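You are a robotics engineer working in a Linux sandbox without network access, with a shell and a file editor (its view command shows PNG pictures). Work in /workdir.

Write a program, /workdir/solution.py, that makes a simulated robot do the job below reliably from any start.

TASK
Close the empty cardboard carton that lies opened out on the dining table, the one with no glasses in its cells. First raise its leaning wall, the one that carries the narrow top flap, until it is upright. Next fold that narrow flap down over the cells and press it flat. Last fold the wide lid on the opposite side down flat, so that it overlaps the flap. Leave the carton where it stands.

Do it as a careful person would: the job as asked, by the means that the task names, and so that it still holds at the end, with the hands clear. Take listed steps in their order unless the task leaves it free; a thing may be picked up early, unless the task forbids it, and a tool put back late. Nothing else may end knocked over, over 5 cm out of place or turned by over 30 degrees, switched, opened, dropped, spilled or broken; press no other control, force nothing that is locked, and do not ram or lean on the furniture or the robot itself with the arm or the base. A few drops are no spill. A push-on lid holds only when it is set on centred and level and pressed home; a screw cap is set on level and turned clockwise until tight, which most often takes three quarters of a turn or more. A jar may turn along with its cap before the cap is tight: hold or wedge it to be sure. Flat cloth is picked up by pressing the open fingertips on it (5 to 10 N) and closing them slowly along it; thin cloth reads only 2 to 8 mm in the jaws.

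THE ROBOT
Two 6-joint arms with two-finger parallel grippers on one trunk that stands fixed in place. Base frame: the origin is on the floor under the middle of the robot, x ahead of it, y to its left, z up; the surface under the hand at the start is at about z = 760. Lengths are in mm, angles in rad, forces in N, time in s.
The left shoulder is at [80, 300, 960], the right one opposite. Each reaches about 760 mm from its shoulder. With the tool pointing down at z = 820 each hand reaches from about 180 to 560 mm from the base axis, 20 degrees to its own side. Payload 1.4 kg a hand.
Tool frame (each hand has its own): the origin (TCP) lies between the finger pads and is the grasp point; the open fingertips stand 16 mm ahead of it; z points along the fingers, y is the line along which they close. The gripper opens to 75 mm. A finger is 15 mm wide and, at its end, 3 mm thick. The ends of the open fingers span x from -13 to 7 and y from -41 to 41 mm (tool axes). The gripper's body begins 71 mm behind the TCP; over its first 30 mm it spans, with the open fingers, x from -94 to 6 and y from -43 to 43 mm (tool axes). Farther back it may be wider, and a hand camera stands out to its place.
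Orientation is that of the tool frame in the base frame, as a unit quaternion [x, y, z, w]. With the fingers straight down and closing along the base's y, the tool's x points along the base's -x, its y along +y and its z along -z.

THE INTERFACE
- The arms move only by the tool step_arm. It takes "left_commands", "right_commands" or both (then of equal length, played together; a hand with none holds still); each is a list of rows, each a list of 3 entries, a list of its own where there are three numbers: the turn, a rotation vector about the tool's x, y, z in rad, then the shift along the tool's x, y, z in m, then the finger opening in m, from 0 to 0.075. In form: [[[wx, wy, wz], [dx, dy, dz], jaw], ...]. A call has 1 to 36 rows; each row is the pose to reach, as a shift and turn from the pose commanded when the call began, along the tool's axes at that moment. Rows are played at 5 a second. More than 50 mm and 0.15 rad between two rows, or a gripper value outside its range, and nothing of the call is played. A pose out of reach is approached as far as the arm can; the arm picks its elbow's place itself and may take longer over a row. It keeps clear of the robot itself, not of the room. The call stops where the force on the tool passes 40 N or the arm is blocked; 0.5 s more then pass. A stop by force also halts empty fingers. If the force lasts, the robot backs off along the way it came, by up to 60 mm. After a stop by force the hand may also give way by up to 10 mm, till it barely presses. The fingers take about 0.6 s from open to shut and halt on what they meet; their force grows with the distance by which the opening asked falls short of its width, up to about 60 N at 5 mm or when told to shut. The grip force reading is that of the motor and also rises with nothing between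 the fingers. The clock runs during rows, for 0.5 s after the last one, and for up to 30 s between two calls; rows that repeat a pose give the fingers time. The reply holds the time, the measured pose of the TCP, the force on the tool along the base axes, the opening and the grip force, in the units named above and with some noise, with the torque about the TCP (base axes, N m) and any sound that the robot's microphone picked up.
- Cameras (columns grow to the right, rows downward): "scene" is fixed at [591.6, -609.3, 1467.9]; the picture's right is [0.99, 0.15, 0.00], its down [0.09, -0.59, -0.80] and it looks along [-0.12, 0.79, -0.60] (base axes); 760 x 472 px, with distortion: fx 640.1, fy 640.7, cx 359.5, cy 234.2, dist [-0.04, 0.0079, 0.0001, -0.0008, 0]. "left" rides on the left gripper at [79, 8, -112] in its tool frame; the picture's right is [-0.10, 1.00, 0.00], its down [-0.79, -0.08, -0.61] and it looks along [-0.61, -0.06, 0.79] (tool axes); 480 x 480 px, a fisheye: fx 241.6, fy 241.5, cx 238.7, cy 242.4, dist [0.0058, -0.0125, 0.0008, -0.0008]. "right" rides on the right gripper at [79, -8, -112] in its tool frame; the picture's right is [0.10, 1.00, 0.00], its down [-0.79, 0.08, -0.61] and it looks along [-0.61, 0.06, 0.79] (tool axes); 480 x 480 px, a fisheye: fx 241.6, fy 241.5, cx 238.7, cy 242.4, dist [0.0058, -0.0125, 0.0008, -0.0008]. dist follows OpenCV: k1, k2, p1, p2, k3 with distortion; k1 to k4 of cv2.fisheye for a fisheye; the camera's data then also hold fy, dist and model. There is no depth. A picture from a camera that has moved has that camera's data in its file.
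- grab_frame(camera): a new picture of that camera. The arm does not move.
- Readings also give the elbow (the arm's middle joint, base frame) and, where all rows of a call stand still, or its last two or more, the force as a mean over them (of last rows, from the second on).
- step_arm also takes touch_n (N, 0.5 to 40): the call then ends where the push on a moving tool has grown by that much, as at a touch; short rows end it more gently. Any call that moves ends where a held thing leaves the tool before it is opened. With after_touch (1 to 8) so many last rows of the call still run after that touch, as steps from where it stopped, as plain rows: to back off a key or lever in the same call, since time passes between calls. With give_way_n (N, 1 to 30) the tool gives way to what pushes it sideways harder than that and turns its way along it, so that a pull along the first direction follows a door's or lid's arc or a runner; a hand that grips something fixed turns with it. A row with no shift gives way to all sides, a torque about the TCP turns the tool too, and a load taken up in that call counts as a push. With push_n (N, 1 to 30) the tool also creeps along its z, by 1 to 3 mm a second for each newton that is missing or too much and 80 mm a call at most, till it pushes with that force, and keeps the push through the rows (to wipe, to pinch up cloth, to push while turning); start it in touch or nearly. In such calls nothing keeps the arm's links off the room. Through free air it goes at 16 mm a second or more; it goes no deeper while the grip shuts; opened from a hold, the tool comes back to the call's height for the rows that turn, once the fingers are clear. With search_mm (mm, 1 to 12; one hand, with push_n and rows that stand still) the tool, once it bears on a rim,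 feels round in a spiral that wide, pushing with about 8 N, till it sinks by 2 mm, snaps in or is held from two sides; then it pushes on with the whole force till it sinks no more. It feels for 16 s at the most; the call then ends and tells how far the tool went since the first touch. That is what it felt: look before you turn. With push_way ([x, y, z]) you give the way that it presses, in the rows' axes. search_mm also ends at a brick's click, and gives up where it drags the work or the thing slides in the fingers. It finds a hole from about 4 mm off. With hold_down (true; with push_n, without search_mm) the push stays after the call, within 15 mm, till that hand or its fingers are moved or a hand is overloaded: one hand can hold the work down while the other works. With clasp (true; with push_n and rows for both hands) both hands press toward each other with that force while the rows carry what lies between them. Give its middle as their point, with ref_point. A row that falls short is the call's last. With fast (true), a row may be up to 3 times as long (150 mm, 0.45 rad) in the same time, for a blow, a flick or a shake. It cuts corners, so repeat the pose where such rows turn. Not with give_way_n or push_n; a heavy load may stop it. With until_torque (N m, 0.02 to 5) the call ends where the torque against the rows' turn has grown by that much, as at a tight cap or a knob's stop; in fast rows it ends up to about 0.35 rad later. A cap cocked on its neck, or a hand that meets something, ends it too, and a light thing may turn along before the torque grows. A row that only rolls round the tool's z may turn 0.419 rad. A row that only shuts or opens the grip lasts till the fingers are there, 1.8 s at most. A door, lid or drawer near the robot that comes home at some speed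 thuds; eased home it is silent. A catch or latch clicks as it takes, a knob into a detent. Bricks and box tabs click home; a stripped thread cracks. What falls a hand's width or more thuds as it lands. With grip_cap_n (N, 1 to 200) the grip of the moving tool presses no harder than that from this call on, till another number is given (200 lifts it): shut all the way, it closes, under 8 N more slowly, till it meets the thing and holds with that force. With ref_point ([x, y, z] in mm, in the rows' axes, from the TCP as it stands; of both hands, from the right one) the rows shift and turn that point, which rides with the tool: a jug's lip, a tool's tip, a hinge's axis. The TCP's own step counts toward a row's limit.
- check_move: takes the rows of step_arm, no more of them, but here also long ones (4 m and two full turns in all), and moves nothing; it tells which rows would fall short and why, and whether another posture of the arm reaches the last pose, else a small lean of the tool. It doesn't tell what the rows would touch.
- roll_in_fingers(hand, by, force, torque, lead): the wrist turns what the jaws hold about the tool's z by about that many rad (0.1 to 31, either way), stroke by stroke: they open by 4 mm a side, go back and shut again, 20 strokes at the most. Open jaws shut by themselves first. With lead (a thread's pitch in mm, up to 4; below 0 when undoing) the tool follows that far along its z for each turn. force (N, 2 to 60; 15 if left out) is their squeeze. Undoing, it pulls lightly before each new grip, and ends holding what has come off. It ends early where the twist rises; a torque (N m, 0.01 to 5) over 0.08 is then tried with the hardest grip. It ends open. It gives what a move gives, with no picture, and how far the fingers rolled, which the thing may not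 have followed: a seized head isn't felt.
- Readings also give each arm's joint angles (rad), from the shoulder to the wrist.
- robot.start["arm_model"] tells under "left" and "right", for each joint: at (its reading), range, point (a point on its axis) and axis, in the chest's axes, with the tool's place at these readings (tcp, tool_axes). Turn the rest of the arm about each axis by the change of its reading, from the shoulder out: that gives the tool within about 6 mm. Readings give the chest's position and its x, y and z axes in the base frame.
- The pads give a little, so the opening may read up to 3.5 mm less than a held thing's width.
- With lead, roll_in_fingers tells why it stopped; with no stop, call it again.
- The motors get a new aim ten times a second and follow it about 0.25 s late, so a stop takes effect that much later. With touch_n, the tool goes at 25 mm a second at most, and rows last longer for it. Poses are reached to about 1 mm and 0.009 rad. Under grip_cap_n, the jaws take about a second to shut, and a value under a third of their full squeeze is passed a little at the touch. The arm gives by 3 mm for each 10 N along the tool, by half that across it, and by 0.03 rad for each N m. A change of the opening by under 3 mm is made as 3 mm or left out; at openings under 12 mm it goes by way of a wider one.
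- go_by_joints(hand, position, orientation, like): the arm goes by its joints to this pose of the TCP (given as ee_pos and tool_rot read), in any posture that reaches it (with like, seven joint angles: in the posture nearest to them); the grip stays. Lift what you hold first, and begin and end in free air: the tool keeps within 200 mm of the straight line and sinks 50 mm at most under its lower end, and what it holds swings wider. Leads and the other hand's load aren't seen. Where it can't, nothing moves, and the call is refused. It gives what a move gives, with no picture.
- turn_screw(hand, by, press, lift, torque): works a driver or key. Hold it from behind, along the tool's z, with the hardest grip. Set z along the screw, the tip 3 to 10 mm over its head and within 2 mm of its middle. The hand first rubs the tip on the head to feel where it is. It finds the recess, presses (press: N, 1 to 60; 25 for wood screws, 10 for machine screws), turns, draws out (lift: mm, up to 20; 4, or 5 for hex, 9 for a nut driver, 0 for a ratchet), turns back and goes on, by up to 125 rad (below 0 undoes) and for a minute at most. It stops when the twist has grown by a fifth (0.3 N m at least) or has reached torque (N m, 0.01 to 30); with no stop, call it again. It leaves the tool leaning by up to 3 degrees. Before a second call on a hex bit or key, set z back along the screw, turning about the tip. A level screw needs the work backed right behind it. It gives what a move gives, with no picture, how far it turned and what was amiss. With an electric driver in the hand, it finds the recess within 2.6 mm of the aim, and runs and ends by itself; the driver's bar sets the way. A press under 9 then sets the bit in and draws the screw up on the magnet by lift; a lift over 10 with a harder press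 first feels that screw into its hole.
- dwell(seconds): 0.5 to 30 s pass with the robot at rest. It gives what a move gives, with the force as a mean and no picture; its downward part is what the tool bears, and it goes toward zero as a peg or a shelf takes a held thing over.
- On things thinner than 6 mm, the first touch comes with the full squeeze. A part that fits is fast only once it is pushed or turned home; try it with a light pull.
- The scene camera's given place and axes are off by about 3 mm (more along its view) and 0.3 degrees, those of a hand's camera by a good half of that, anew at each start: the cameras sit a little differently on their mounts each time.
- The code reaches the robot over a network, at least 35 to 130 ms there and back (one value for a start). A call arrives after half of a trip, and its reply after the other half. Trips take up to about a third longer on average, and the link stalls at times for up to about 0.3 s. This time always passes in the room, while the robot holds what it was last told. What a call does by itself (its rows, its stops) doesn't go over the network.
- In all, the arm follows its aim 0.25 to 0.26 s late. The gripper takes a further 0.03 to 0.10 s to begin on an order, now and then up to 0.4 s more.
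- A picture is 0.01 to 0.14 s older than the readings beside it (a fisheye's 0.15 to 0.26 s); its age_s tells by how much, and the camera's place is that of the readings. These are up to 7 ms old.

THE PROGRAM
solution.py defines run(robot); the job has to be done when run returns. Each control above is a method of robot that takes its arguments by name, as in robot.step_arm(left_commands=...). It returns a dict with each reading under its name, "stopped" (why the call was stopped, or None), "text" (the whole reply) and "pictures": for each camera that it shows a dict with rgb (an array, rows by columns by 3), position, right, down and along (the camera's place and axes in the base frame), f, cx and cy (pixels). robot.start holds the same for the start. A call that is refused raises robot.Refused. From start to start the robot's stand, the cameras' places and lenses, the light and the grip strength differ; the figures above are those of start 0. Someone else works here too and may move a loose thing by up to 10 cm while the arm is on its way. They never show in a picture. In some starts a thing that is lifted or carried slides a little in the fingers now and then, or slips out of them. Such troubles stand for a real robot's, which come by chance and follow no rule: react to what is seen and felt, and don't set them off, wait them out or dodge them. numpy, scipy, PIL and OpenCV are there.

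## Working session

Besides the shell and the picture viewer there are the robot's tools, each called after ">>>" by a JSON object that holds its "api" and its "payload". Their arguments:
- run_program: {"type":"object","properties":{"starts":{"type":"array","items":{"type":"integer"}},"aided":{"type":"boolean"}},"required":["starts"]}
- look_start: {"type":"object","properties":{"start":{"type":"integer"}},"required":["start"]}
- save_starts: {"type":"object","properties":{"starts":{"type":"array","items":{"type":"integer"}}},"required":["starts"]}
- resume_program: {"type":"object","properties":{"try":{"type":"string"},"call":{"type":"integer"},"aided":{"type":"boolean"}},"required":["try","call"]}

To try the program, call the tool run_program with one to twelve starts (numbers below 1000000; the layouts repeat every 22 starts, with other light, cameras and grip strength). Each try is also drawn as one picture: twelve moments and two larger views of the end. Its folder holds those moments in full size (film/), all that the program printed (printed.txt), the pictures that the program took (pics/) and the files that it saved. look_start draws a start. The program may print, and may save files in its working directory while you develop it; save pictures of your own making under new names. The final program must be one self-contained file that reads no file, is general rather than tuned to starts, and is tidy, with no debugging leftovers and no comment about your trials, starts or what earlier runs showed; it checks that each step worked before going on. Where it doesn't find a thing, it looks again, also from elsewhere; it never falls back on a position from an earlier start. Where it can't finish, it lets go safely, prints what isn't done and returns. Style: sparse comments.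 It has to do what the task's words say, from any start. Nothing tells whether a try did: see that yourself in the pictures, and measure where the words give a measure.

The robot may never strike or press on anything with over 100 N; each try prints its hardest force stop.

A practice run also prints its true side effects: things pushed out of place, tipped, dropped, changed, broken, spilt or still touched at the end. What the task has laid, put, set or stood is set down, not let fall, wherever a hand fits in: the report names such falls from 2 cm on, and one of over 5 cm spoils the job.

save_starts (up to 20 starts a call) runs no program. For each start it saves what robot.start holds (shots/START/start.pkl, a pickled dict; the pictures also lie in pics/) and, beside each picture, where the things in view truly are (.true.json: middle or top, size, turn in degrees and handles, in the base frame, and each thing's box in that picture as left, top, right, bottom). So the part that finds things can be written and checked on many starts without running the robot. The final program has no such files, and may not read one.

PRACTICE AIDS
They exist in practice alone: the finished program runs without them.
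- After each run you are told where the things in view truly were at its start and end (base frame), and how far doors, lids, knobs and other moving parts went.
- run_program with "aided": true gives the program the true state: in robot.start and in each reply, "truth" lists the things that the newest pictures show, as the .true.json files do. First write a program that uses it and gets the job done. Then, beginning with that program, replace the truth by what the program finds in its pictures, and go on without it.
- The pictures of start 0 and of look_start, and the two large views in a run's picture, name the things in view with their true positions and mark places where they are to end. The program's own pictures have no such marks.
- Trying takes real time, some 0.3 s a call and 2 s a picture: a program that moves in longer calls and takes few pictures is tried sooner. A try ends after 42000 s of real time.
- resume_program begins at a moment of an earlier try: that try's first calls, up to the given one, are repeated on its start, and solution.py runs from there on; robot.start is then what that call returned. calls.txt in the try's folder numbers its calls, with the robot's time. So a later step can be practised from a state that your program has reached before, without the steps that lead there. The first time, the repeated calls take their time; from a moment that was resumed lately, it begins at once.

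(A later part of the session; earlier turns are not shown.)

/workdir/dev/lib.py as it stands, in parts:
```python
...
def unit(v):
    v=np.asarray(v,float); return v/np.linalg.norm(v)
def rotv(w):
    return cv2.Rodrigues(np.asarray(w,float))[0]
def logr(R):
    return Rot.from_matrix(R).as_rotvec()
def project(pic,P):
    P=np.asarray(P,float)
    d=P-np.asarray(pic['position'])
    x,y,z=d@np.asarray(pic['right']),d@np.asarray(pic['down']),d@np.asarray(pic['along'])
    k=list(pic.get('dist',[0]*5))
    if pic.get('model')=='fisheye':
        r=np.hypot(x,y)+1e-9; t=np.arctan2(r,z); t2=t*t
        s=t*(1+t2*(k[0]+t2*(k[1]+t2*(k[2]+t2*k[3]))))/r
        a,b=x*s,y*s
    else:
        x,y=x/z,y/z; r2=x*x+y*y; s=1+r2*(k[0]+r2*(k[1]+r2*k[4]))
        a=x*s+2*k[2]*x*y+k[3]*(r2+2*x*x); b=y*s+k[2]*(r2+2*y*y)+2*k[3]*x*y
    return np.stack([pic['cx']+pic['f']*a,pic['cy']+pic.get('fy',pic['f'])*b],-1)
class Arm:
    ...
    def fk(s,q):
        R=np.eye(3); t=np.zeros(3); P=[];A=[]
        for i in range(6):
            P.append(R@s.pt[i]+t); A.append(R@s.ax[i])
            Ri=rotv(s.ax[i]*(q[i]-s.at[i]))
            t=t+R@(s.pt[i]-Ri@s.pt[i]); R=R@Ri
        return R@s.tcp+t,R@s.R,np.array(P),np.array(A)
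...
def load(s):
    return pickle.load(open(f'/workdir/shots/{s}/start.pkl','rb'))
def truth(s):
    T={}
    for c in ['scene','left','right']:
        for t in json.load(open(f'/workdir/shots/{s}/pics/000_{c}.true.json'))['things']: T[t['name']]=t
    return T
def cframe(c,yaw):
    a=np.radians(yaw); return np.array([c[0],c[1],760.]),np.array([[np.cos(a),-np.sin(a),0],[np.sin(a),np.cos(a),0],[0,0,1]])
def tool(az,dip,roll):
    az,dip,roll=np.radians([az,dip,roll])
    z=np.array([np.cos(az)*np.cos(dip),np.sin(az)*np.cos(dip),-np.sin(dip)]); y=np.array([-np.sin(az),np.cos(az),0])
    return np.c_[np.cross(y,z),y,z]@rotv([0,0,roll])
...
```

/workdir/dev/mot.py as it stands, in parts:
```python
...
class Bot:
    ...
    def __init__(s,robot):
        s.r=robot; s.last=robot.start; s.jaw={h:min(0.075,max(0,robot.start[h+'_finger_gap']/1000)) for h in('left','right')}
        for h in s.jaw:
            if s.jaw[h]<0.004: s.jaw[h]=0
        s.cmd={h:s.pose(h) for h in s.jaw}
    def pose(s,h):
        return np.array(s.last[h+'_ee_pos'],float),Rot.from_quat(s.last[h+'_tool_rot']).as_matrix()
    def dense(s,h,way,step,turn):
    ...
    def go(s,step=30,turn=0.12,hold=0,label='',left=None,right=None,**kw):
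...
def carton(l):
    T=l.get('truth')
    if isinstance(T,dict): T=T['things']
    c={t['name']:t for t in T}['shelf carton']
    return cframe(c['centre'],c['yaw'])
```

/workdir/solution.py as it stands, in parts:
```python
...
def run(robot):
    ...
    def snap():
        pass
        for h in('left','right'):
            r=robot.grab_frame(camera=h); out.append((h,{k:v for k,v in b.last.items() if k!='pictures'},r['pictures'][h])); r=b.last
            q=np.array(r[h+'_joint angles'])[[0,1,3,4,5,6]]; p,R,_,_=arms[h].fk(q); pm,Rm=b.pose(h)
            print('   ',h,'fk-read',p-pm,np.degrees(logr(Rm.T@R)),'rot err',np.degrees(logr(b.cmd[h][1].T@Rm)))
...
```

>>> {"api": "run_program", "payload": {"starts": [1,0], "aided": true}}

```text
start 1: the program ran to its end; ended at 14 s after 15 calls; force stops 0; side effects: none; picture: runs/007_start1/film.png
truly, at the start (base frame, mm): shelf carton front wall middle [449.0, 18.0, 785.0], turned to 45.2 degrees (shut 0.0, open 90.0); shelf carton top flap middle [419.0, 47.0, 827.0], turned to 90.0 degrees (shut 0.0, open 100.0); shelf carton lid middle [589.0, -122.0, 892.0], turned to 100.0 degrees (shut 0.0, open 100.0); round tray middle [516.0, -417.0, 772.0], turned -135.0 degrees; shelf carton slotted tuck middle [411.0, 56.0, 853.0], turned to 0.0 degrees (shut 0.0, open 80.0); shelf carton back wall middle [581.0, -114.0, 796.0], turned to 0.0 degrees (shut 0.0, open 90.0); shelf carton middle [523.0, -57.0, 793.0], turned -135.0 degrees; coaster middle [672.0, -601.0, 763.0], turned -135.0 degrees; index card middle [778.0, -495.0, 760.0], turned -131.0 degrees
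truly, at the end (base frame, mm): shelf carton front wall middle [446.0, 12.0, 785.0], turned to 45.5 degrees (shut 0.0, open 90.0); shelf carton top flap middle [417.0, 43.0, 827.0], turned to 90.0 degrees (shut 0.0, open 100.0); shelf carton lid middle [580.0, -133.0, 892.0], turned to 100.0 degrees (shut 0.0, open 100.0); shelf carton slotted tuck middle [409.0, 51.0, 852.0], turned to 0.0 degrees (shut 0.0, open 80.0); shelf carton back wall middle [573.0, -125.0, 796.0], turned to 0.1 degrees (shut 0.0, open 90.0); shelf carton middle [517.0, -65.0, 793.0], turned -137.0 degrees; round tray middle [516.0, -417.0, 772.0], turned -135.0 degrees
truly, parts that move: shelf carton front wall turns from 0 (shut) to 90 (open) degrees: 45.2 at the start, 45.2 to 45.5 on the way, 45.5 at the end; shelf carton top flap turns from 0 (shut) to 100 (open) degrees: 90 at the start, 90 to 90 on the way, 90 at the end; shelf carton lid turns from 0 (shut) to 100 (open) degrees: 100 at the start, 100 to 100 on the way, 100 at the end; shelf carton slotted tuck turns from 0 (shut) to 80 (open) degrees: 0 at the start, 0 to 0 on the way, 0 at the end; shelf carton back wall turns from 0 (shut) to 90 (open) degrees: 0 at the start, 0 to 0.1 on the way, 0.1 at the end
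pose t=3.6 stop=None l err=[-0.7  0.1  0.3] F=[-2.1, 1.5, -2.0] r err=[-2.8 -2.9 -7.9] F=[-0.8, -0.3, -1.8] 
    left fk-read [ 0.6 -0.   0.2] [-0.  -0.1 -0.1] rot err [ 0.1  0.3 -0.4]
    right fk-read [-0.   0.4 -0.1] [ 0.  -0.  -0.1] rot err [-0.3  1.4  0.5]
pose t=7.6 stop=None l err=[ 1.  -1.7 -1.1] F=[1.7, -1.3, -0.3] r err=[0.3 1.1 3.7] F=[-0.8, 0.8, 0.8] 
    left fk-read [-0.9 -0.2 -0.1] [-0.1  0.1 -0. ] rot err [-1.   0.5  0.2]
    right fk-read [-0.4  0.1 -0.6] [-0.1  0.1  0. ] rot err [ 0.7 -0.2 -0.1]
pose t=9.7 stop=None l err=[ 3.3 -1.7  2.8] F=[0.4, -1.3, 2.4] r err=[-0.7 -0.2 -5.4] F=[3.0, 1.7, -1.7] 
    left fk-read [-0.1 -0.  -0.1] [0. 0. 0.] rot err [-0.1 -0.2  0.2]
    right fk-read [-0.3 -0.  -0.5] [0.  0.  0.1] rot err [-0.3  1.1 -0.2]
pose t=11.7 stop=None l err=[0.  0.5 3.3] F=[-0.3, 0.6, 2.9] r err=[ 0.5 -1.3  2.2] F=[-1.4, -1.4, 1.1] 
    left fk-read [-0.5  0.  -0. ] [-0.   0.  -0.1] rot err [-0.3  0.2  0.1]
    right fk-read [-0.5 -0.  -0. ] [-0.1 -0.  -0.1] rot err [ 0.2 -0.2 -0.3]
pose t=13.5 stop=None l err=[-1.4 -0.4 -2.9] F=[1.3, -1.0, -2.7] r err=[-0.8 -0.2 -2.4] F=[3.2, 0.4, -1.2] 
    left fk-read [-0.2  0.1 -0.2] [ 0.   0.  -0.1] rot err [-0.6  0.2 -0.3]
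    right fk-read [-0.5  0.5 -0.3] [-0.  -0.  -0.1] rot err [-0.1  0.7  0.5]

start 0: the program ran to its end; ended at 14 s after 15 calls; force stops 0; side effects: none; picture: runs/007_start0/film.png
truly, at the start (base frame, mm): shelf carton front wall middle [520.0, 88.0, 785.0], turned to 45.2 degrees (shut 0.0, open 90.0); shelf carton top flap middle [490.0, 118.0, 827.0], turned to 90.0 degrees (shut 0.0, open 100.0); shelf carton lid middle [659.0, -51.0, 892.0], turned to 100.0 degrees (shut 0.0, open 100.0); shelf carton slotted tuck middle [482.0, 126.0, 853.0], turned to 0.0 degrees (shut 0.0, open 80.0); round tray middle [587.0, -346.0, 772.0], turned -135.0 degrees; shelf carton middle [594.0, 14.0, 793.0], turned -135.0 degrees; shelf carton back wall middle [652.0, -43.0, 796.0], turned to 0.0 degrees (shut 0.0, open 90.0); coaster middle [742.0, -530.0, 763.0], turned -135.0 degrees; coaster middle [665.0, -636.0, 763.0], turned -115.0 degrees
truly, at the end (base frame, mm): shelf carton front wall middle [520.0, 88.0, 785.0], turned to 45.2 degrees (shut 0.0, open 90.0); shelf carton top flap middle [490.0, 118.0, 827.0], turned to 90.0 degrees (shut 0.0, open 100.0); shelf carton lid middle [659.0, -51.0, 892.0], turned to 100.0 degrees (shut 0.0, open 100.0); shelf carton slotted tuck middle [482.0, 126.0, 853.0], turned to 0.0 degrees (shut 0.0, open 80.0); shelf carton middle [594.0, 14.0, 793.0], turned -135.0 degrees; shelf carton back wall middle [652.0, -43.0, 796.0], turned to 0.0 degrees (shut 0.0, open 90.0); round tray middle [587.0, -346.0, 772.0], turned -135.0 degrees
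truly, parts that move: shelf carton front wall turns from 0 (shut) to 90 (open) degrees: 45.2 at the start, 45.2 to 45.2 on the way, 45.2 at the end; shelf carton top flap turns from 0 (shut) to 100 (open) degrees: 90 at the start, 90 to 90 on the way, 90 at the end; shelf carton lid turns from 0 (shut) to 100 (open) degrees: 100 at the start, 100 to 100 on the way, 100 at the end; shelf carton slotted tuck turns from 0 (shut) to 80 (open) degrees: 0 at the start, 0 to 0 on the way, 0 at the end; shelf carton back wall turns from 0 (shut) to 90 (open) degrees: 0 at the start, 0 to 0 on the way, 0 at the end
pose t=2.8 stop=None l err=[-2.7  2.9 -4. ] F=[-1.6, 1.7, -1.6] r err=[ 0.7 -2.6  2.7] F=[-6.7, -3.4, -2.6] 
    left fk-read [-0.1 -0.2  0.7] [-0.1 -0.1  0.1] rot err [ 0.2  1.1 -0.6]
    right fk-read [-0.  -0.5 -0.3] [ 0. -0.  0.] rot err [ 0.3 -0.   0.7]
pose t=6.9 stop=None l err=[-0.7 -0.7 -3.3] F=[3.4, -1.1, -0.4] r err=[-0.3  0.3  7.7] F=[-0.2, -0.2, 1.7] 
    left fk-read [-0.4 -0.2 -0.4] [-0.   0.1  0.1] rot err [-0.7  0.4  0.1]
    right fk-read [-0.5 -0.2 -0.1] [-0.1  0.  -0.1] rot err [ 0.5 -0.4  0.1]
pose t=9.2 stop=None l err=[ 1.7 -0.6  1.9] F=[2.8, -0.7, 1.2] r err=[-1.1  1.2 -6. ] F=[5.2, 2.0, 0.2] 
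    left fk-read [ 0.  -0.3  0.3] [0.  0.  0.1] rot err [-0.3 -0.4  0.5]
    right fk-read [-0.1 -0.   0.4] [ 0.  -0.1  0. ] rot err [-0.1  0.6 -0.2]
pose t=11.2 stop=None l err=[-1.8  0.   2.1] F=[-1.7, 1.3, 2.6] r err=[-3.5 -1.9  3.2] F=[-4.8, -2.1, 0.3] 
    left fk-read [-0.3 -0.3  0. ] [0. 0. 0.] rot err [-0.2  0.3  0.1]
    right fk-read [ 0.6 -0.4  0.5] [ 0. -0.  0.] rot err [ 0.1  0.  -0.1]
pose t=13.2 stop=None l err=[-2.1 -2.  -4. ] F=[0.4, -0.8, -3.0] r err=[-0.7  1.6 -4.1] F=[4.2, 2.4, 0.1] 
    left fk-read [ 0.1  0.3 -0.1] [-0. -0. -0.] rot err [-0.2  0.9 -0.6]
    right fk-read [ 0.1 -0.5  0.1] [ 0.1  0.  -0. ] rot err [-0.2  0.5  0.1]
```

```bash
cd /workdir/dev; cat > ov3.py <<'EOF'
from lib import *
import sys
def wire():
    L=[]
    for u in(-102.5,-51,0,51,102.5): L.append(((u,-77,65.5),(u,80,65.5)))
    for v in(-77,27): L.append(((-102.5,v,65.5),(102.5,v,65.5)))
    for u in(-104,104):
        L+=[((u,82,70),(u,104,194)),((u,-82,2),(u,-165,86)),((u,-80,0),(u,82,0))]
    L+=[((-104,104,194),(104,104,194)),((-104,-165,86),(104,-165,86))]
    return L
ims=[]
for f,c in (('views_591.pkl',(594.5,14.5)),('views_926.pkl',(523,-57))):
    V=pickle.load(open(f,'rb')); o,C=cframe(c,-135)
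    for i in (0,1,3):
        h,r,pic=V[i]; S=2
        im=cv2.resize((255*(pic['rgb'][...,::-1]/255.)**.6).astype('uint8'),None,fx=S,fy=S,interpolation=cv2.INTER_CUBIC)
        for a,b in wire():
            for u in (project(pic,o+np.linspace(a,b,15)@C.T)+.5)*S-.5: cv2.circle(im,tuple(u.round().astype(int)),1,(0,255,0),-1)
        ims.append(im[0:760,160:800])
cv2.imwrite('../v/z.png',np.vstack([np.hstack(ims[:3]),np.hstack(ims[3:])]))
EOF
python3 ov3.py
```

```text
(no output)
```

View /workdir/v/z.png

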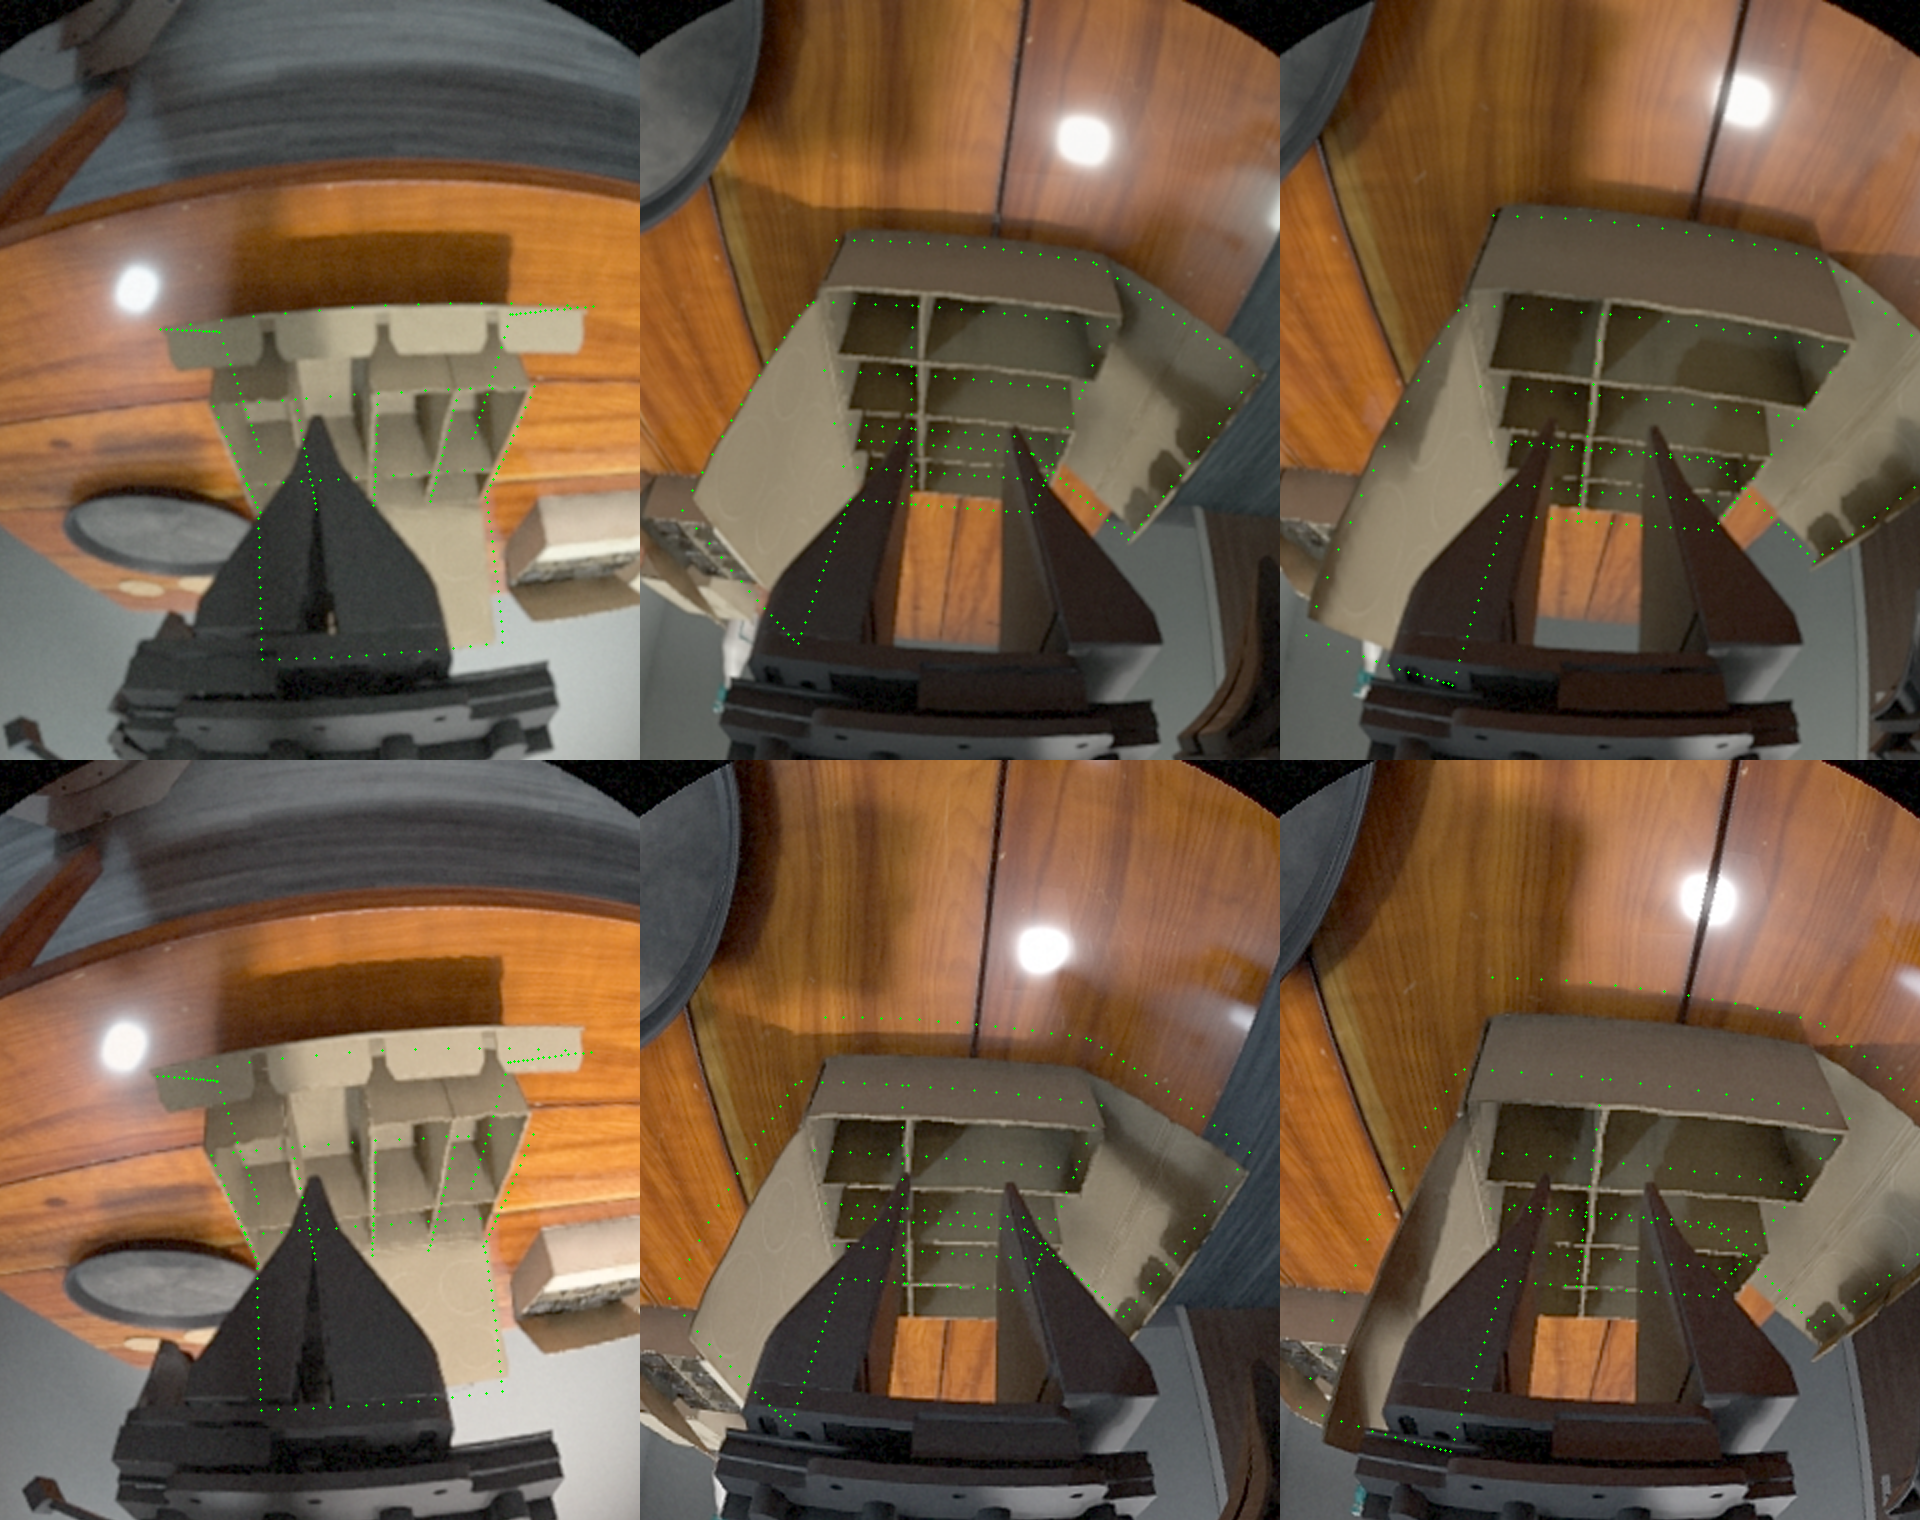

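```bash
cd /workdir/dev; cat > model.py <<'EOF'
import numpy as np, cv2
from lib import project
HALF, RIM = 104.0, 65.5
WALL_HINGE, LID_HINGE = np.array([-82.0, 2.0]), np.array([82.0, 70.0])
WALL, FLAP, TUCK, LID = 65.5, 53.0, 20.0, 126.0
def heading(deg):
    return np.array([np.cos(np.radians(deg)), np.sin(np.radians(deg))])
def profile(wall, flap, lid):
    crease = WALL_HINGE + WALL * heading(90 + wall)
    lip = crease + FLAP * heading(wall + flap)
    return crease, lip, lip + TUCK * heading(wall + flap - 90), LID_HINGE + LID * heading(180 - lid)
def panels(angles):
    crease, lip, tuck, brim = profile(*angles)
    spans = [(WALL_HINGE, crease), (crease, lip), (lip, tuck), ((82, 0), LID_HINGE), (LID_HINGE, brim), ((27, 0), (27, RIM)), ((-82, 1), (82, 1))]
    out = [((-HALF, *a), (2 * HALF, 0, 0), (0, *np.subtract(b, a))) for a, b in spans]
    out += [((u, -78, 0), (0, 158, 0), (0, 0, RIM)) for u in (-103, -51.5, 0, 51.5, 103)]
    return np.array(out, float)
EOF
cat > col.py <<'EOF'
from lib import *
from model import *
rows=[];ims=[]
def items():
    for s in range(40):
        d=load(s); c=truth(s)['shelf carton']
        yield s,d['pictures']['scene'],cframe(c['centre'],c['yaw'])
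for s,pic,(o,C) in items():
    m=np.zeros(pic['rgb'].shape[:2],'uint8')
    for a,e,f in panels((45,90,100)):
        cv2.fillConvexPoly(m,project(pic,o+np.array([a,a+e,a+e+f,a+f])@C.T).round().astype('int32'),1)
    m=cv2.erode(m,np.ones((15,15)))>0
    g=cv2.GaussianBlur(pic['rgb'].astype('float32'),(0,0),1.2)+4
    L=np.log(g); rg=L[...,0]-L[...,1]; gb=L[...,1]-L[...,2]
    tab=(rg>0.45)
    if s<16: print(s,np.percentile(rg[m],[5,50,95]).round(2),np.percentile(gb[m],[5,50,95]).round(2),np.percentile(g[...,1][m],[5,50,95]).round(),'table',np.percentile(rg[tab],[5,50]).round(2),np.percentile(gb[tab],[5,50]).round(2))
def show(pic):
    g=cv2.GaussianBlur(pic['rgb'].astype('float32'),(0,0),1.0)+4
    L=np.log(g); rg=L[...,0]-L[...,1]; gb=L[...,1]-L[...,2]
    return np.hstack([cv2.applyColorMap(np.clip((x+.2)*255/.8,0,255).astype('uint8'),cv2.COLORMAP_TURBO) for x in(rg,gb)])
V=pickle.load(open('views_591.pkl','rb'));W=pickle.load(open('views_926.pkl','rb'))
A=np.vstack([show(load(s)['pictures']['scene']) for s in(0,12,16)])
B=np.vstack([show(p)[:472] for p in(V[1][2],V[4][2],W[6][2])])
cv2.imwrite('../v/z.png',cv2.resize(np.hstack([A,B]),None,fx=.6,fy=.6,interpolation=cv2.INTER_AREA))
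EOF
python3 col.py
```

```text
0 [0.14 0.19 0.36] [0.32 0.39 0.47] [ 38.  58. 112.] table [0.51 0.76] [0.44 1.08]
1 [0.1  0.15 0.36] [0.23 0.27 0.52] [ 35. 100. 157.] table [0.5 0.7] [0.39 0.97]
2 [0.13 0.22 0.3 ] [0.29 0.34 0.39] [ 57.  68. 107.] table [0.65 0.78] [0.58 1.14]
3 [0.03 0.07 0.11] [0.22 0.26 0.34] [ 47.  91. 146.] table [0.48 0.63] [0.27 1.01]
4 [0.07 0.13 0.3 ] [0.23 0.31 0.58] [ 39.  88. 149.] table [0.52 0.68] [0.53 1.12]
5 [0.04 0.12 0.22] [0.22 0.28 0.38] [ 41.  69. 120.] table [0.55 0.66] [0.44 0.86]
6 [0.07 0.13 0.31] [0.25 0.3  0.61] [ 32. 101. 164.] table [0.54 0.69] [0.53 1.12]
7 [0.11 0.17 0.38] [0.22 0.28 0.35] [ 49.  75. 140.] table [0.49 0.66] [0.22 0.84]
8 [0.09 0.11 0.15] [0.2  0.23 0.29] [ 49.  82. 118.] table [0.49 0.7 ] [0.35 1.05]
9 [0.03 0.05 0.16] [0.19 0.22 0.46] [ 25.  93. 128.] table [0.5  0.65] [0.38 0.94]
10 [0.06 0.14 0.24] [0.21 0.26 0.35] [ 43.  78. 124.] table [0.53 0.67] [0.37 0.92]
11 [0.06 0.15 0.3 ] [0.26 0.36 0.43] [ 39.  64. 122.] table [0.49 0.66] [0.34 0.96]
12 [0.08 0.11 0.27] [0.17 0.21 0.51] [ 38.  98. 163.] table [0.5  0.68] [0.29 1.03]
13 [0.05 0.12 0.29] [0.22 0.27 0.59] [ 15.  50. 107.] table [0.5  0.71] [0.47 1.06]
14 [0.14 0.18 0.35] [0.29 0.33 0.66] [ 34.  71. 131.] table [0.55 0.7 ] [0.43 0.94]
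15 [0.13 0.2  0.4 ] [0.32 0.4  0.51] [ 42.  81. 143.] table [0.51 0.72] [0.46 1.07]
```

View /workdir/v/z.png

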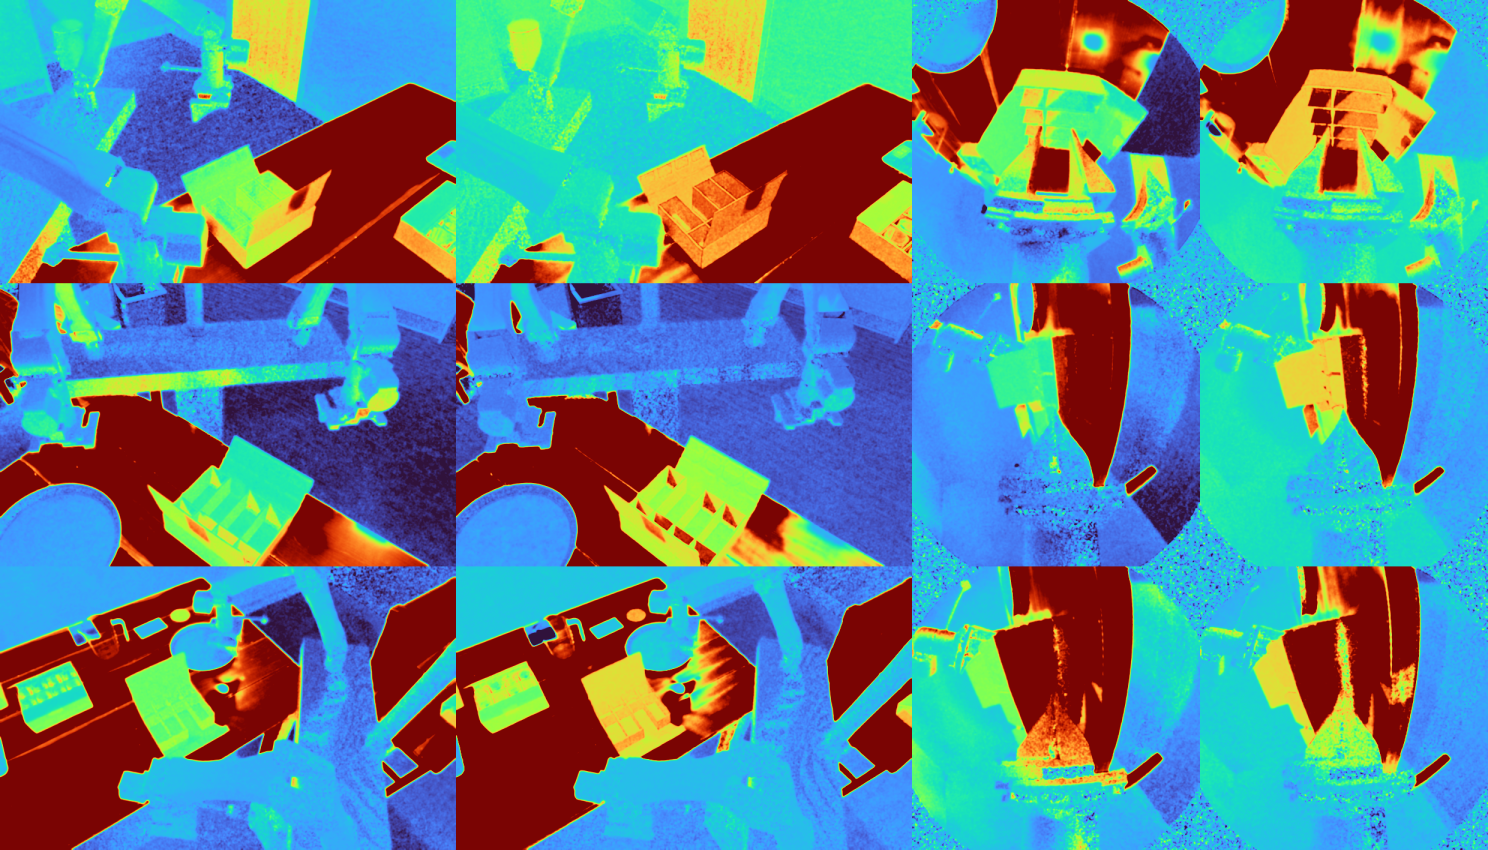

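```bash
cd /workdir/dev; cat > perc.py <<'EOF'
import numpy as np, cv2
from lib import project, rotv, unit, logr, Rot
from model import *
TABLE_Z=760.0
BINS=12
def frame(x,y,yaw,z=TABLE_Z):
    T=np.eye(4); T[:3,:3]=rotv([0,0,yaw]); T[:3,3]=x,y,z; return T
def apply(T,P):
    return np.asarray(P,float)@T[:3,:3].T+T[:3,3]
def twist(d):
    T=np.eye(4); T[:3,:3]=rotv(d[3:6]); T[:3,3]=d[:3]; return T
BODY,P_WALL,P_FLAP,P_LID=range(4)
def outline(angles,folded):
    crease,lip,tuck,brim=profile(*angles)
    lines=[((u,-76,RIM),(u,78,RIM),16,True,BODY) for u in(-103,-51.5,0,51.5,103)]
    lines.append(((-101,27,RIM),(101,27,RIM),20,True,BODY))
    for s in(-1,1):
        u=s*HALF
        lines.append(((s*53,-77.5,RIM),(s*101,-77.5,RIM),5,True,BODY))
        for a,b,n,part in[((-79,RIM),(-79,0),6,BODY),((-79,0),(83,0),16,BODY),((83,0),(83,70),7,BODY),(LID_HINGE,brim,14,P_LID),(WALL_HINGE,crease,7,P_WALL),(crease,lip,7,P_FLAP)]:
            lines.append(((u,*a),(u,*b),n,False,part))
    across=[(lip,P_FLAP),(brim,P_LID),((83,0),BODY),((-83,0),BODY)]
    across+=[(crease,P_WALL)]*int(folded[0])+[((83,70.5),BODY)]*int(folded[1])
    lines+=[((-HALF,*a),(HALF,*a),20,False,part) for a,part in across]
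    P,D,ridge,parts=[],[],[],[]
    for a,b,n,r,part in lines:
        a,b=np.array(a,float),np.array(b,float)
        P.append(a+np.outer((np.arange(n)+.5)/n,b-a)); D.append(np.tile(unit(b-a),(n,1))); ridge+=[r]*n; parts+=[part]*n
    return np.vstack(P),np.vstack(D),np.array(ridge),np.array(parts)
def hidden(P,eye,angles):
    ray=eye-P; ray/=np.linalg.norm(ray,axis=1,keepdims=True)
    out=np.zeros(len(P),bool)
    for a,e,f in panels(angles):
        n=unit(np.cross(e,f)); gap=(a-P)@n
        t=gap/(ray@n+1e-9); q=P+t[:,None]*ray-a
        s,r=q@e/(e@e),q@f/(f@f)
        out|=(t>0)&(np.abs(gap)>1.6)&(s>0)&(s<1)&(r>0)&(r<1)
    return out
def folded(angles):
    return angles[1]<60,angles[2]<60
def hand_solids(gap):
    def box(x,y,z): return np.array([(a,b,c) for a in x for b in y for c in z],float)
    g=gap/2
    S=[np.vstack([box((-8,8),(s*g,s*(g+3)),(16,)),box((-50,9),(s*g,s*(g+22)),(-40,)),box((-88,10),(s*g,s*(g+24)),(-58,-70))]) for s in(-1,1)]
    return S+[box((-96,10),(-48,48),(-70,-104)),box((-78,-10),(-34,34),(-104,-215))]
class View:
    def __init__(s,pic,solids=()):
        s.pic=pic
        L=np.log(cv2.GaussianBlur(pic['rgb'].astype(np.float32),(0,0),0.9)+8)
        s.F=np.dstack([L.mean(2),1.2*(L[...,0]-L[...,1]),0.8*(L[...,1]-L[...,2])])
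        s.free=np.ones(L.shape[:2],np.uint8)
        for V in solids:
            V=V[(V-pic['position'])@pic['along']>(5 if pic['model']=='fisheye' else 80)]
            if len(V)>2:
                V=np.vstack([V,((V[:,None]+V[None])/2).reshape(-1,3)])
                cv2.fillConvexPoly(s.free,cv2.convexHull(project(pic,V).round().astype(np.int32)),0)
        if pic['model']=='fisheye':
            y,x=np.indices(s.free.shape); s.free[np.hypot(x-pic['cx'],y-pic['cy'])>1.07*pic['f']]=0
        s.free=cv2.erode(s.free,np.ones((7,7),np.uint8),borderValue=0)>0
        s._maps=None
    def card(s):
        F=cv2.GaussianBlur(s.F,(0,0),1.2); rg,gb=F[...,1]/1.2,F[...,2]/.8
        return (rg>0.0)&(rg<0.4)&(gb>0.12)&(gb>rg-.05)&s.free
    def maps(s):
        if s._maps is None:
            F=cv2.GaussianBlur(s.F,(0,0),0.6)
            gy,gx=np.gradient(F,axis=(0,1)); hxy,hxx=np.gradient(gx[...,0]); hyy=np.gradient(gy[...,0],axis=0)
            near=cv2.dilate(s.card().astype(np.uint8),np.ones((7,7),np.uint8))*.7+.3
            out=np.zeros((2,BINS)+s.free.shape,np.float32)
            for k in range(BINS):
                c,n=heading(180*k/BINS)
                g=np.linalg.norm(gx*c+gy*n,axis=2); t=np.linalg.norm(gy*c-gx*n,axis=2)
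                h=np.maximum(0,-(hxx*c*c+2*hxy*c*n+hyy*n*n)); ht=np.abs(hxx*n*n-2*hxy*c*n+hyy*c*c)
                for i,m in enumerate([g*g/(g*g+9*t*t+.04**2),h*h/(h*h+25*ht*ht+.03**2)]):
                    m=cv2.GaussianBlur((m*near).astype(np.float32),(0,0),1.0)
                    out[i,k]=np.where(s.free,cv2.GaussianBlur(cv2.dilate(m,np.ones((3,3),np.uint8)),(0,0),1.5),0.15)
            s._maps=out
        return s._maps
    def edges(s,T,angles):
        P,D,ridge,part=outline(angles,folded(angles))
        eye=apply(np.linalg.inv(T),s.pic['position']); W=apply(T,P)
        U=project(s.pic,W); t=project(s.pic,apply(T,P+D))-U
        length=np.linalg.norm(t,axis=1); rng=np.linalg.norm(P-eye,axis=1)
        ok=~hidden(P,eye,angles)&((W-s.pic['position'])@s.pic['along']>.3*rng)&(length>.25*s.pic['f']/rng)
        t/=length[:,None]+1e-9
        return U,np.c_[-t[:,1],t[:,0]],ridge,part,ok
    def inside(s,U):
        h,w=s.free.shape; x,y=np.clip(U.round().astype(int),0,[w-1,h-1]).T
        return s.free[y,x]
    def slide(s,T,angles,reach,stride=2):
        U,N,ridge,_,ok=s.edges(T,angles)
        k=np.round(np.arctan2(N[:,1],N[:,0])*BINS/np.pi).astype(int)%BINS
        h,w=s.free.shape; d=np.arange(-reach,reach+1,stride)
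        U=U[ok].round().astype(int)
        x=np.clip(U[:,0,None,None]+d[None,None,:],0,w-1); y=np.clip(U[:,1,None,None]+d[None,:,None],0,h-1)
        score=(s.maps()[ridge[ok].astype(int)[:,None,None],k[ok][:,None,None],y,x]-.15).sum(0)/(len(U)+40)
        i,j=np.unravel_index(score.argmax(),score.shape)
        return score[i,j],np.array([d[j],d[i]],float)
    def offsets(s,U,N,ridge,reach):
        d=np.arange(-reach-3,reach+3.1,.5); tang=np.c_[-N[:,1],N[:,0]]
        prof=0
        for k in(-2,0,2):
            G=((U+k*tang)[:,None]+d[None,:,None]*N[:,None]).astype(np.float32)
            prof=prof+cv2.remap(s.F,G[...,0],G[...,1],cv2.INTER_CUBIC,borderMode=cv2.BORDER_REPLICATE)/3
        step=np.linalg.norm(prof[:,8:-4]-prof[:,4:-8],axis=2)
        L=prof[...,0]; line=L[:,6:-6]-.7*np.maximum(L[:,12:],L[:,:-12])-.3*np.minimum(L[:,12:],L[:,:-12])
        r=np.where(ridge[:,None],line,step); d=d[6:-6]
        peak=(r[:,1:-1]>=r[:,2:])&(r[:,1:-1]>r[:,:-2])
        gain=np.clip(r[:,1:-1],0,None); gain=gain/(gain+.15)*peak*np.exp(-1.0*(d[1:-1]/reach)**2)
        i=gain.argmax(1)+1; n=np.arange(len(U))
        a,b,c=r[n,i-1],r[n,i],r[n,i+1]
        return d[i]+np.clip(.25*(a-c)/(a-2*b+c-1e-9),-.5,.5),np.clip((b-.03)/.07,0,1)*(gain.max(1)>0)
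def ray(pic,U):
    d=np.array(pic['along'],float)
    for _ in range(8):
        e=U-project(pic,pic['position']+d)
        d=unit(d+(e[0]*pic['right']+e[1]*pic['down'])/pic['f']*(d@pic['along']))
    return d
def fit(view,T0,angles0,sigma,T=None,reaches=(8,6,4,3,2.5,2.5)):
    x=np.zeros(9); angles0=np.array(angles0,float)
    if T is not None:
        D=np.linalg.inv(T0)@T; x[:6]=np.r_[D[:3,3],logr(D[:3,:3])]
    prior=np.diag(1/np.square(sigma)); eps=np.array([.1]*3+[.001]*3+[.1]*3)
    for reach in reaches:
        T,ang=T0@twist(x),angles0+x[6:]
        U,N,ridge,part,ok=view.edges(T,ang); ok&=view.inside(U)
        if ok.sum()<20: return None
        U,N,ridge,part=U[ok],N[ok],ridge[ok],part[ok]
        off,strength=view.offsets(U,N,ridge,reach)
        J=np.zeros((len(U),9))
        for i in range(9):
            y=x.copy(); y[i]+=eps[i]
            P=outline(angles0+y[6:],folded(ang))[0][ok]
            J[:,i]=((project(view.pic,apply(T0@twist(y),P))-U)*N).sum(1)/eps[i]
        dx=np.zeros(9)
        for k in range(6):
            res=off-J@dx; w=strength/(1+(res/(reach*(.6 if k<2 else .3)))**2)**2/2.0**2
            H=J.T@(w[:,None]*J); dx=np.linalg.solve(H+prior,J.T@(w*off)-prior@x)
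        x+=dx
    hit=strength*(np.abs(off-J@dx)<1.5)
    return dict(T=T0@twist(x),angles=angles0+x[6:],x=x,H=H,cov=np.linalg.inv(H+prior),hits=hit.sum(),share=hit.mean(),parts=[(hit[part==p].sum(),(part==p).sum()) for p in range(4)])
OPEN=(45.,90.,100.)
def search(view,angles=OPEN):
    card=cv2.blur(view.card().astype(np.float32),(31,31)); pic=view.pic; found=[]; h,w=card.shape
    for x in np.arange(300,801,100.):
        for y in np.arange(-400,401,100.):
            c=np.array([x,y,TABLE_Z+50]); rng=np.linalg.norm(c-pic['position'])
            if (c-pic['position'])@pic['along']<.3*rng: continue
            U=project(pic,c); i,j=np.clip(U.astype(int),0,[w-1,h-1])
            if np.abs(U-[i,j]).max()>40 or card[j,i]<.25: continue
            for yaw in np.radians(np.arange(0,360,5)):
                score,d=view.slide(frame(x,y,yaw),angles,int(66*pic['f']/rng),3)
                r=ray(pic,U+d); p=pic['position']+r*(c[2]-pic['position'][2])/r[2]
                found.append((score,p[0],p[1],yaw))
    found.sort(reverse=True); picks=[]
    for score,x,y,yaw in found:
        if len(picks)<8 and all(np.hypot(x-a,y-b)>20 or np.cos(yaw-c)<.99 for _,a,b,c in picks): picks.append((score,x,y,yaw))
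    out=[]
    for score,x,y,yaw in picks:
        f=fit(view,frame(x,y,yaw),angles,[30,30,4,.006,.006,.2,5,3,5])
        if f: f['coarse']=score; out.append(f)
    return sorted(out,key=lambda f:-f['hits']*f['share'])
def draw(view,T,angles,S=2):
    im=cv2.resize((255*(view.pic['rgb'][...,::-1]/255.)**.6).astype('uint8'),None,fx=S,fy=S,interpolation=cv2.INTER_CUBIC)
    U,N,ridge,part,ok=view.edges(T,angles); ins=view.inside(U)
    for u,r,i in zip(U[ok],ridge[ok],ins[ok]): cv2.circle(im,tuple(((u+.5)*S-.5).round().astype(int)),1,((255,0,0) if r else (0,255,0)) if i else (0,0,255),-1)
    return im
def solids(reading,arms):
    out=[]
    ball=np.array([(a,b,c) for a in(-1,0,1) for b in(-1,0,1) for c in(-1,0,1) if abs(a)+abs(b)+abs(c) in(1,3)],float); ball/=np.linalg.norm(ball,axis=1,keepdims=True)
    for h,arm in arms.items():
        p,R=np.array(reading[h+'_ee_pos']),Rot.from_quat(reading[h+'_tool_rot']).as_matrix()
        out+=[p+V@R.T for V in hand_solids(reading[h+'_finger_gap'])]
        J=arm.fk(np.array(reading[h+'_joint angles'])[[0,1,3,4,5,6]])[2]
        out+=[np.vstack([J[i]+45*ball,J[i+1]+45*ball]) for i in(1,2,3)]
    return out
EOF
cat > t_scene.py <<'EOF'
from lib import *; from perc import *; import time,sys
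np.set_printoptions(precision=1,suppress=True,linewidth=200)
for s in range(int(sys.argv[1]),int(sys.argv[2])):
    d=load(s); c=truth(s)['shelf carton']; t=time.time()
    v=View(d['pictures']['scene'],solids(d,{h:Arm(d,h) for h in('left','right')}))
    R=search(v); f=R[0]
    other=[g for g in R if np.linalg.norm(g['T'][:3]-f['T'][:3])>15 or g['T'][:3,0]@f['T'][:3,0]<.9]
    print(s,f['T'][:3,3]-[*c['centre'][:2],760],round(np.degrees(np.arctan2(f['T'][1,0],f['T'][0,0]))+135,1),f['angles'],'hits %.0f %.2f c%.2f'%(f['hits'],f['share'],f['coarse']),'next',['%.0f %.2f c%.2f'%(g['hits'],g['share'],g['coarse']) for g in other[:1]],'%.1fs'%(time.time()-t))
EOF
export OMP_NUM_THREADS=1 OPENBLAS_NUM_THREADS=1; python3 t_scene.py 0 20 > a.txt & OMP_NUM_THREADS=1 python3 t_scene.py 20 40 > b.txt; wait; cat a.txt b.txt
```

```text
0 [-1.2  3.5 -2.4] 0.1 [44.  89.9 99.1] hits 218 0.90 c0.33 next ['122 0.59 c0.10'] 1.9s
1 [-3.5 -3.1  1. ] 0.5 [ 46.8  90.8 100.6] hits 218 0.86 c0.29 next ['175 0.65 c0.16'] 2.1s
2 [-2.2 -0.4  0.4] 0.1 [43.  89.6 99.6] hits 143 0.88 c0.24 next ['83 0.51 c0.11'] 2.1s
3 [ 5.  -4.5  0.3] 0.2 [45.8 90.3 99.9] hits 184 0.83 c0.36 next ['184 0.67 c0.14'] 2.2s
4 [ 6.6  4.8 -0.4] 0.4 [44.3 90.4 99. ] hits 184 0.85 c0.24 next ['150 0.62 c0.23'] 2.0s
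5 [  5.7 -10.1  -3.5] -0.1 [45.5 90.1 98.6] hits 179 0.90 c0.27 next ['108 0.54 c0.14'] 2.1s
6 [-6.9 -1.9 -0.3] 0.2 [ 45.   90.7 100.1] hits 226 0.95 c0.31 next ['183 0.68 c0.14'] 2.1s
7 [-1.7 -1.8 -0.9] -0.4 [ 44.9  90.5 100. ] hits 202 0.85 c0.30 next ['135 0.66 c0.12'] 2.2s
8 [-2.1 -5.3 -0.5] -0.4 [ 46.2  90.3 100.4] hits 225 0.92 c0.25 next ['146 0.61 c0.10'] 1.8s
9 [ 1.  -0.3 -0.5] 0.3 [ 45.5  90.8 100.4] hits 197 0.89 c0.33 next ['155 0.67 c0.17'] 2.0s
10 [-3.5  3.9  1.1] -0.2 [43.5 89.6 99.6] hits 183 0.90 c0.31 next ['102 0.45 c0.09'] 2.1s
11 [ 4.1 -3.1  0.3] -0.1 [ 43.6  90.3 100.7] hits 183 0.83 c0.17 next ['171 0.67 c0.14'] 2.4s
12 [3.4 3.9 0.2] 0.1 [46.  90.3 99.5] hits 225 0.93 c0.32 next ['157 0.61 c0.08'] 2.0s
13 [-2.  -3.2 -1.8] -0.1 [ 44.6  90.9 100.6] hits 215 0.90 c0.31 next ['160 0.67 c0.16'] 1.9s
14 [-2.5 -0.   3.9] -0.4 [47.8 90.4 99.3] hits 246 0.91 c0.33 next ['177 0.65 c0.21'] 2.1s
15 [-0.8  3.1 -1.4] 0.3 [ 46.2  90.5 100.5] hits 171 0.78 c0.29 next ['134 0.62 c0.14'] 2.5s
16 [ 0.9 -5.7  0.1] 0.5 [ 46.2  90.4 100.6] hits 225 0.90 c0.28 next ['146 0.58 c0.16'] 1.8s
17 [ 1.1  1.7 -1.4] 0.3 [ 45.1  90.5 100.3] hits 212 0.86 c0.24 next ['174 0.64 c0.15'] 2.1s
18 [-2.2 -4.4 -2. ] 0.3 [44.7 89.9 99.4] hits 198 0.88 c0.27 next ['108 0.48 c0.10'] 2.3s
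19 [-5.9 -0.5 -2. ] -0.0 [43.7 89.6 99.4] hits 239 0.91 c0.30 next ['141 0.55 c0.11'] 1.9s
20 [-7.   3.   1.3] -0.1 [ 44.6  90.9 101.4] hits 215 0.88 c0.32 next ['147 0.70 c0.16'] 1.8s
21 [ 3.3 -0.7 -1.8] 0.1 [44.8 90.6 99.8] hits 163 0.83 c0.24 next ['129 0.76 c0.17'] 2.1s
22 [ 2.3 -0.8 -1.4] 0.2 [ 45.4  90.5 100.3] hits 211 0.95 c0.35 next ['160 0.69 c0.17'] 1.6s
23 [-1.  -2.7 -0.7] -0.1 [ 45.1  90.1 100.4] hits 193 0.84 c0.23 next ['157 0.65 c0.16'] 2.1s
24 [-1.9 -3.9 -1.3] 0.4 [44.5 90.  98.6] hits 250 0.95 c0.34 next ['150 0.58 c0.09'] 2.0s
25 [-3.7 -3.  -2. ] 0.0 [ 44.9  90.5 100.5] hits 212 0.90 c0.34 next ['162 0.67 c0.17'] 1.5s
26 [ 7.6 -0.4  0.6] -0.3 [ 45.4  90.  100.6] hits 189 0.82 c0.31 next ['114 0.47 c0.14'] 1.7s
27 [-4.6  0.5 -1. ] 0.2 [ 44.2  91.2 100.4] hits 208 0.87 c0.31 next ['140 0.58 c0.13'] 1.8s
28 [-5.6 -2.5  1.6] -0.4 [ 44.6  90.5 100.8] hits 135 0.85 c0.25 next ['107 0.65 c0.10'] 1.1s
29 [ 0.4  3.5 -0.1] 0.2 [ 45.7  90.9 100.4] hits 208 0.90 c0.28 next ['169 0.66 c0.21'] 2.5s
30 [ 0.2 -3.9  2.2] 0.2 [46.  90.2 98.2] hits 248 0.92 c0.28 next ['154 0.61 c0.10'] 1.9s
31 [-3.7  0.7 -1.3] -0.5 [45.3 89.9 99.6] hits 175 0.92 c0.33 next ['130 0.58 c0.10'] 2.3s
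32 [-3.4 -1.7  1.4] 0.6 [44.8 90.2 99.7] hits 213 0.85 c0.27 next ['150 0.67 c0.10'] 2.5s
33 [-2.1  6.2  1.2] 0.0 [ 45.1  90.9 101.2] hits 168 0.77 c0.22 next ['141 0.56 c0.11'] 1.7s
34 [-3.7  3.6 -1.2] -0.1 [ 45.1  90.1 100.5] hits 186 0.86 c0.31 next ['132 0.75 c0.12'] 2.5s
35 [1.2 6.8 0.9] -0.2 [ 45.3  90.5 101.3] hits 150 0.88 c0.11 next ['142 0.68 c0.10'] 1.3s
36 [-5.3  3.2 -1.5] -0.0 [ 45.4  90.4 100.3] hits 217 0.89 c0.22 next ['198 0.72 c0.16'] 2.2s
37 [-8.1 -2.1 -0.9] -0.3 [ 45.2  90.5 100.5] hits 238 0.87 c0.28 next ['169 0.63 c0.11'] 2.1s
38 [-8.4 -3.3  1.9] -0.1 [ 45.5  90.3 100.9] hits 195 0.85 c0.26 next ['127 0.69 c0.17'] 2.0s
39 [-3.7 -1.8  0.8] 0.3 [42.9 89.7 99.5] hits 157 0.92 c0.25 next ['92 0.54 c0.15'] 2.4s
```

```bash
cd /workdir; cat > solution.py <<'EOF'
import sys,os; sys.path.insert(0,'/workdir/dev')
from mot import *
def run(robot):
    b=Bot(robot); o,C=carton(robot.start); azv=np.degrees(np.arctan2(C[1,1],C[0,1]))
    b.jaw={'left':0,'right':0.028}
    def tip(P,R): return (o+C@np.array(P,float)-16*R[:,2],R)
    def tcp(P,R): return (o+C@np.array(P,float),R)
    out=[]; b.verbose=False; b.show=lambda *a:None
    def snap():
        for h in('left','right'):
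            r=robot.grab_frame(camera=h); out.append((h,{k:v for k,v in b.last.items() if k!='pictures'},r['pictures'][h],b.cmd[h]))
    L=[((0,-200,190),0,65,0),((0,-150,150),0,60,0),((0,-200,190),0,65,0),((0,-200,240),0,55,0),((0,-200,190),0,65,0),((0,-160,160),0,50,-90),((-40,-150,150),0,35,-90),((0,-190,140),0,22,-90),((0,-200,150),0,35,-110),((-60,-170,170),-20,60,-45),((0,-170,170),0,60,45),((30,-170,160),0,35,90)]
    Rr=[((170,0,190),0,70,0),((130,20,130),0,65,0),((170,0,190),0,70,0),((220,0,230),0,70,0),((170,0,190),0,70,0),((120,27,120),0,50,0),((140,27,130),0,40,0),((170,120,200),10,50,0),((160,140,200),20,40,0),((150,20,200),0,50,60),((150,20,200),0,50,-60),((150,20,150),-20,60,0)]
    for (p,a,d,r),(p2,a2,d2,r2) in zip(L,Rr):
        b.go(left=[tip(p,tool(azv+a,d,r))],right=[tcp(p2,tool(azv+90+a2,d2,r2))],hold=2); snap()
    pickle.dump((robot.start,out),open(f'/workdir/dev/cal_{int(robot.start["pictures"]["scene"]["position"][0])}.pkl','wb'))
EOF
```

```text
(no output)
```

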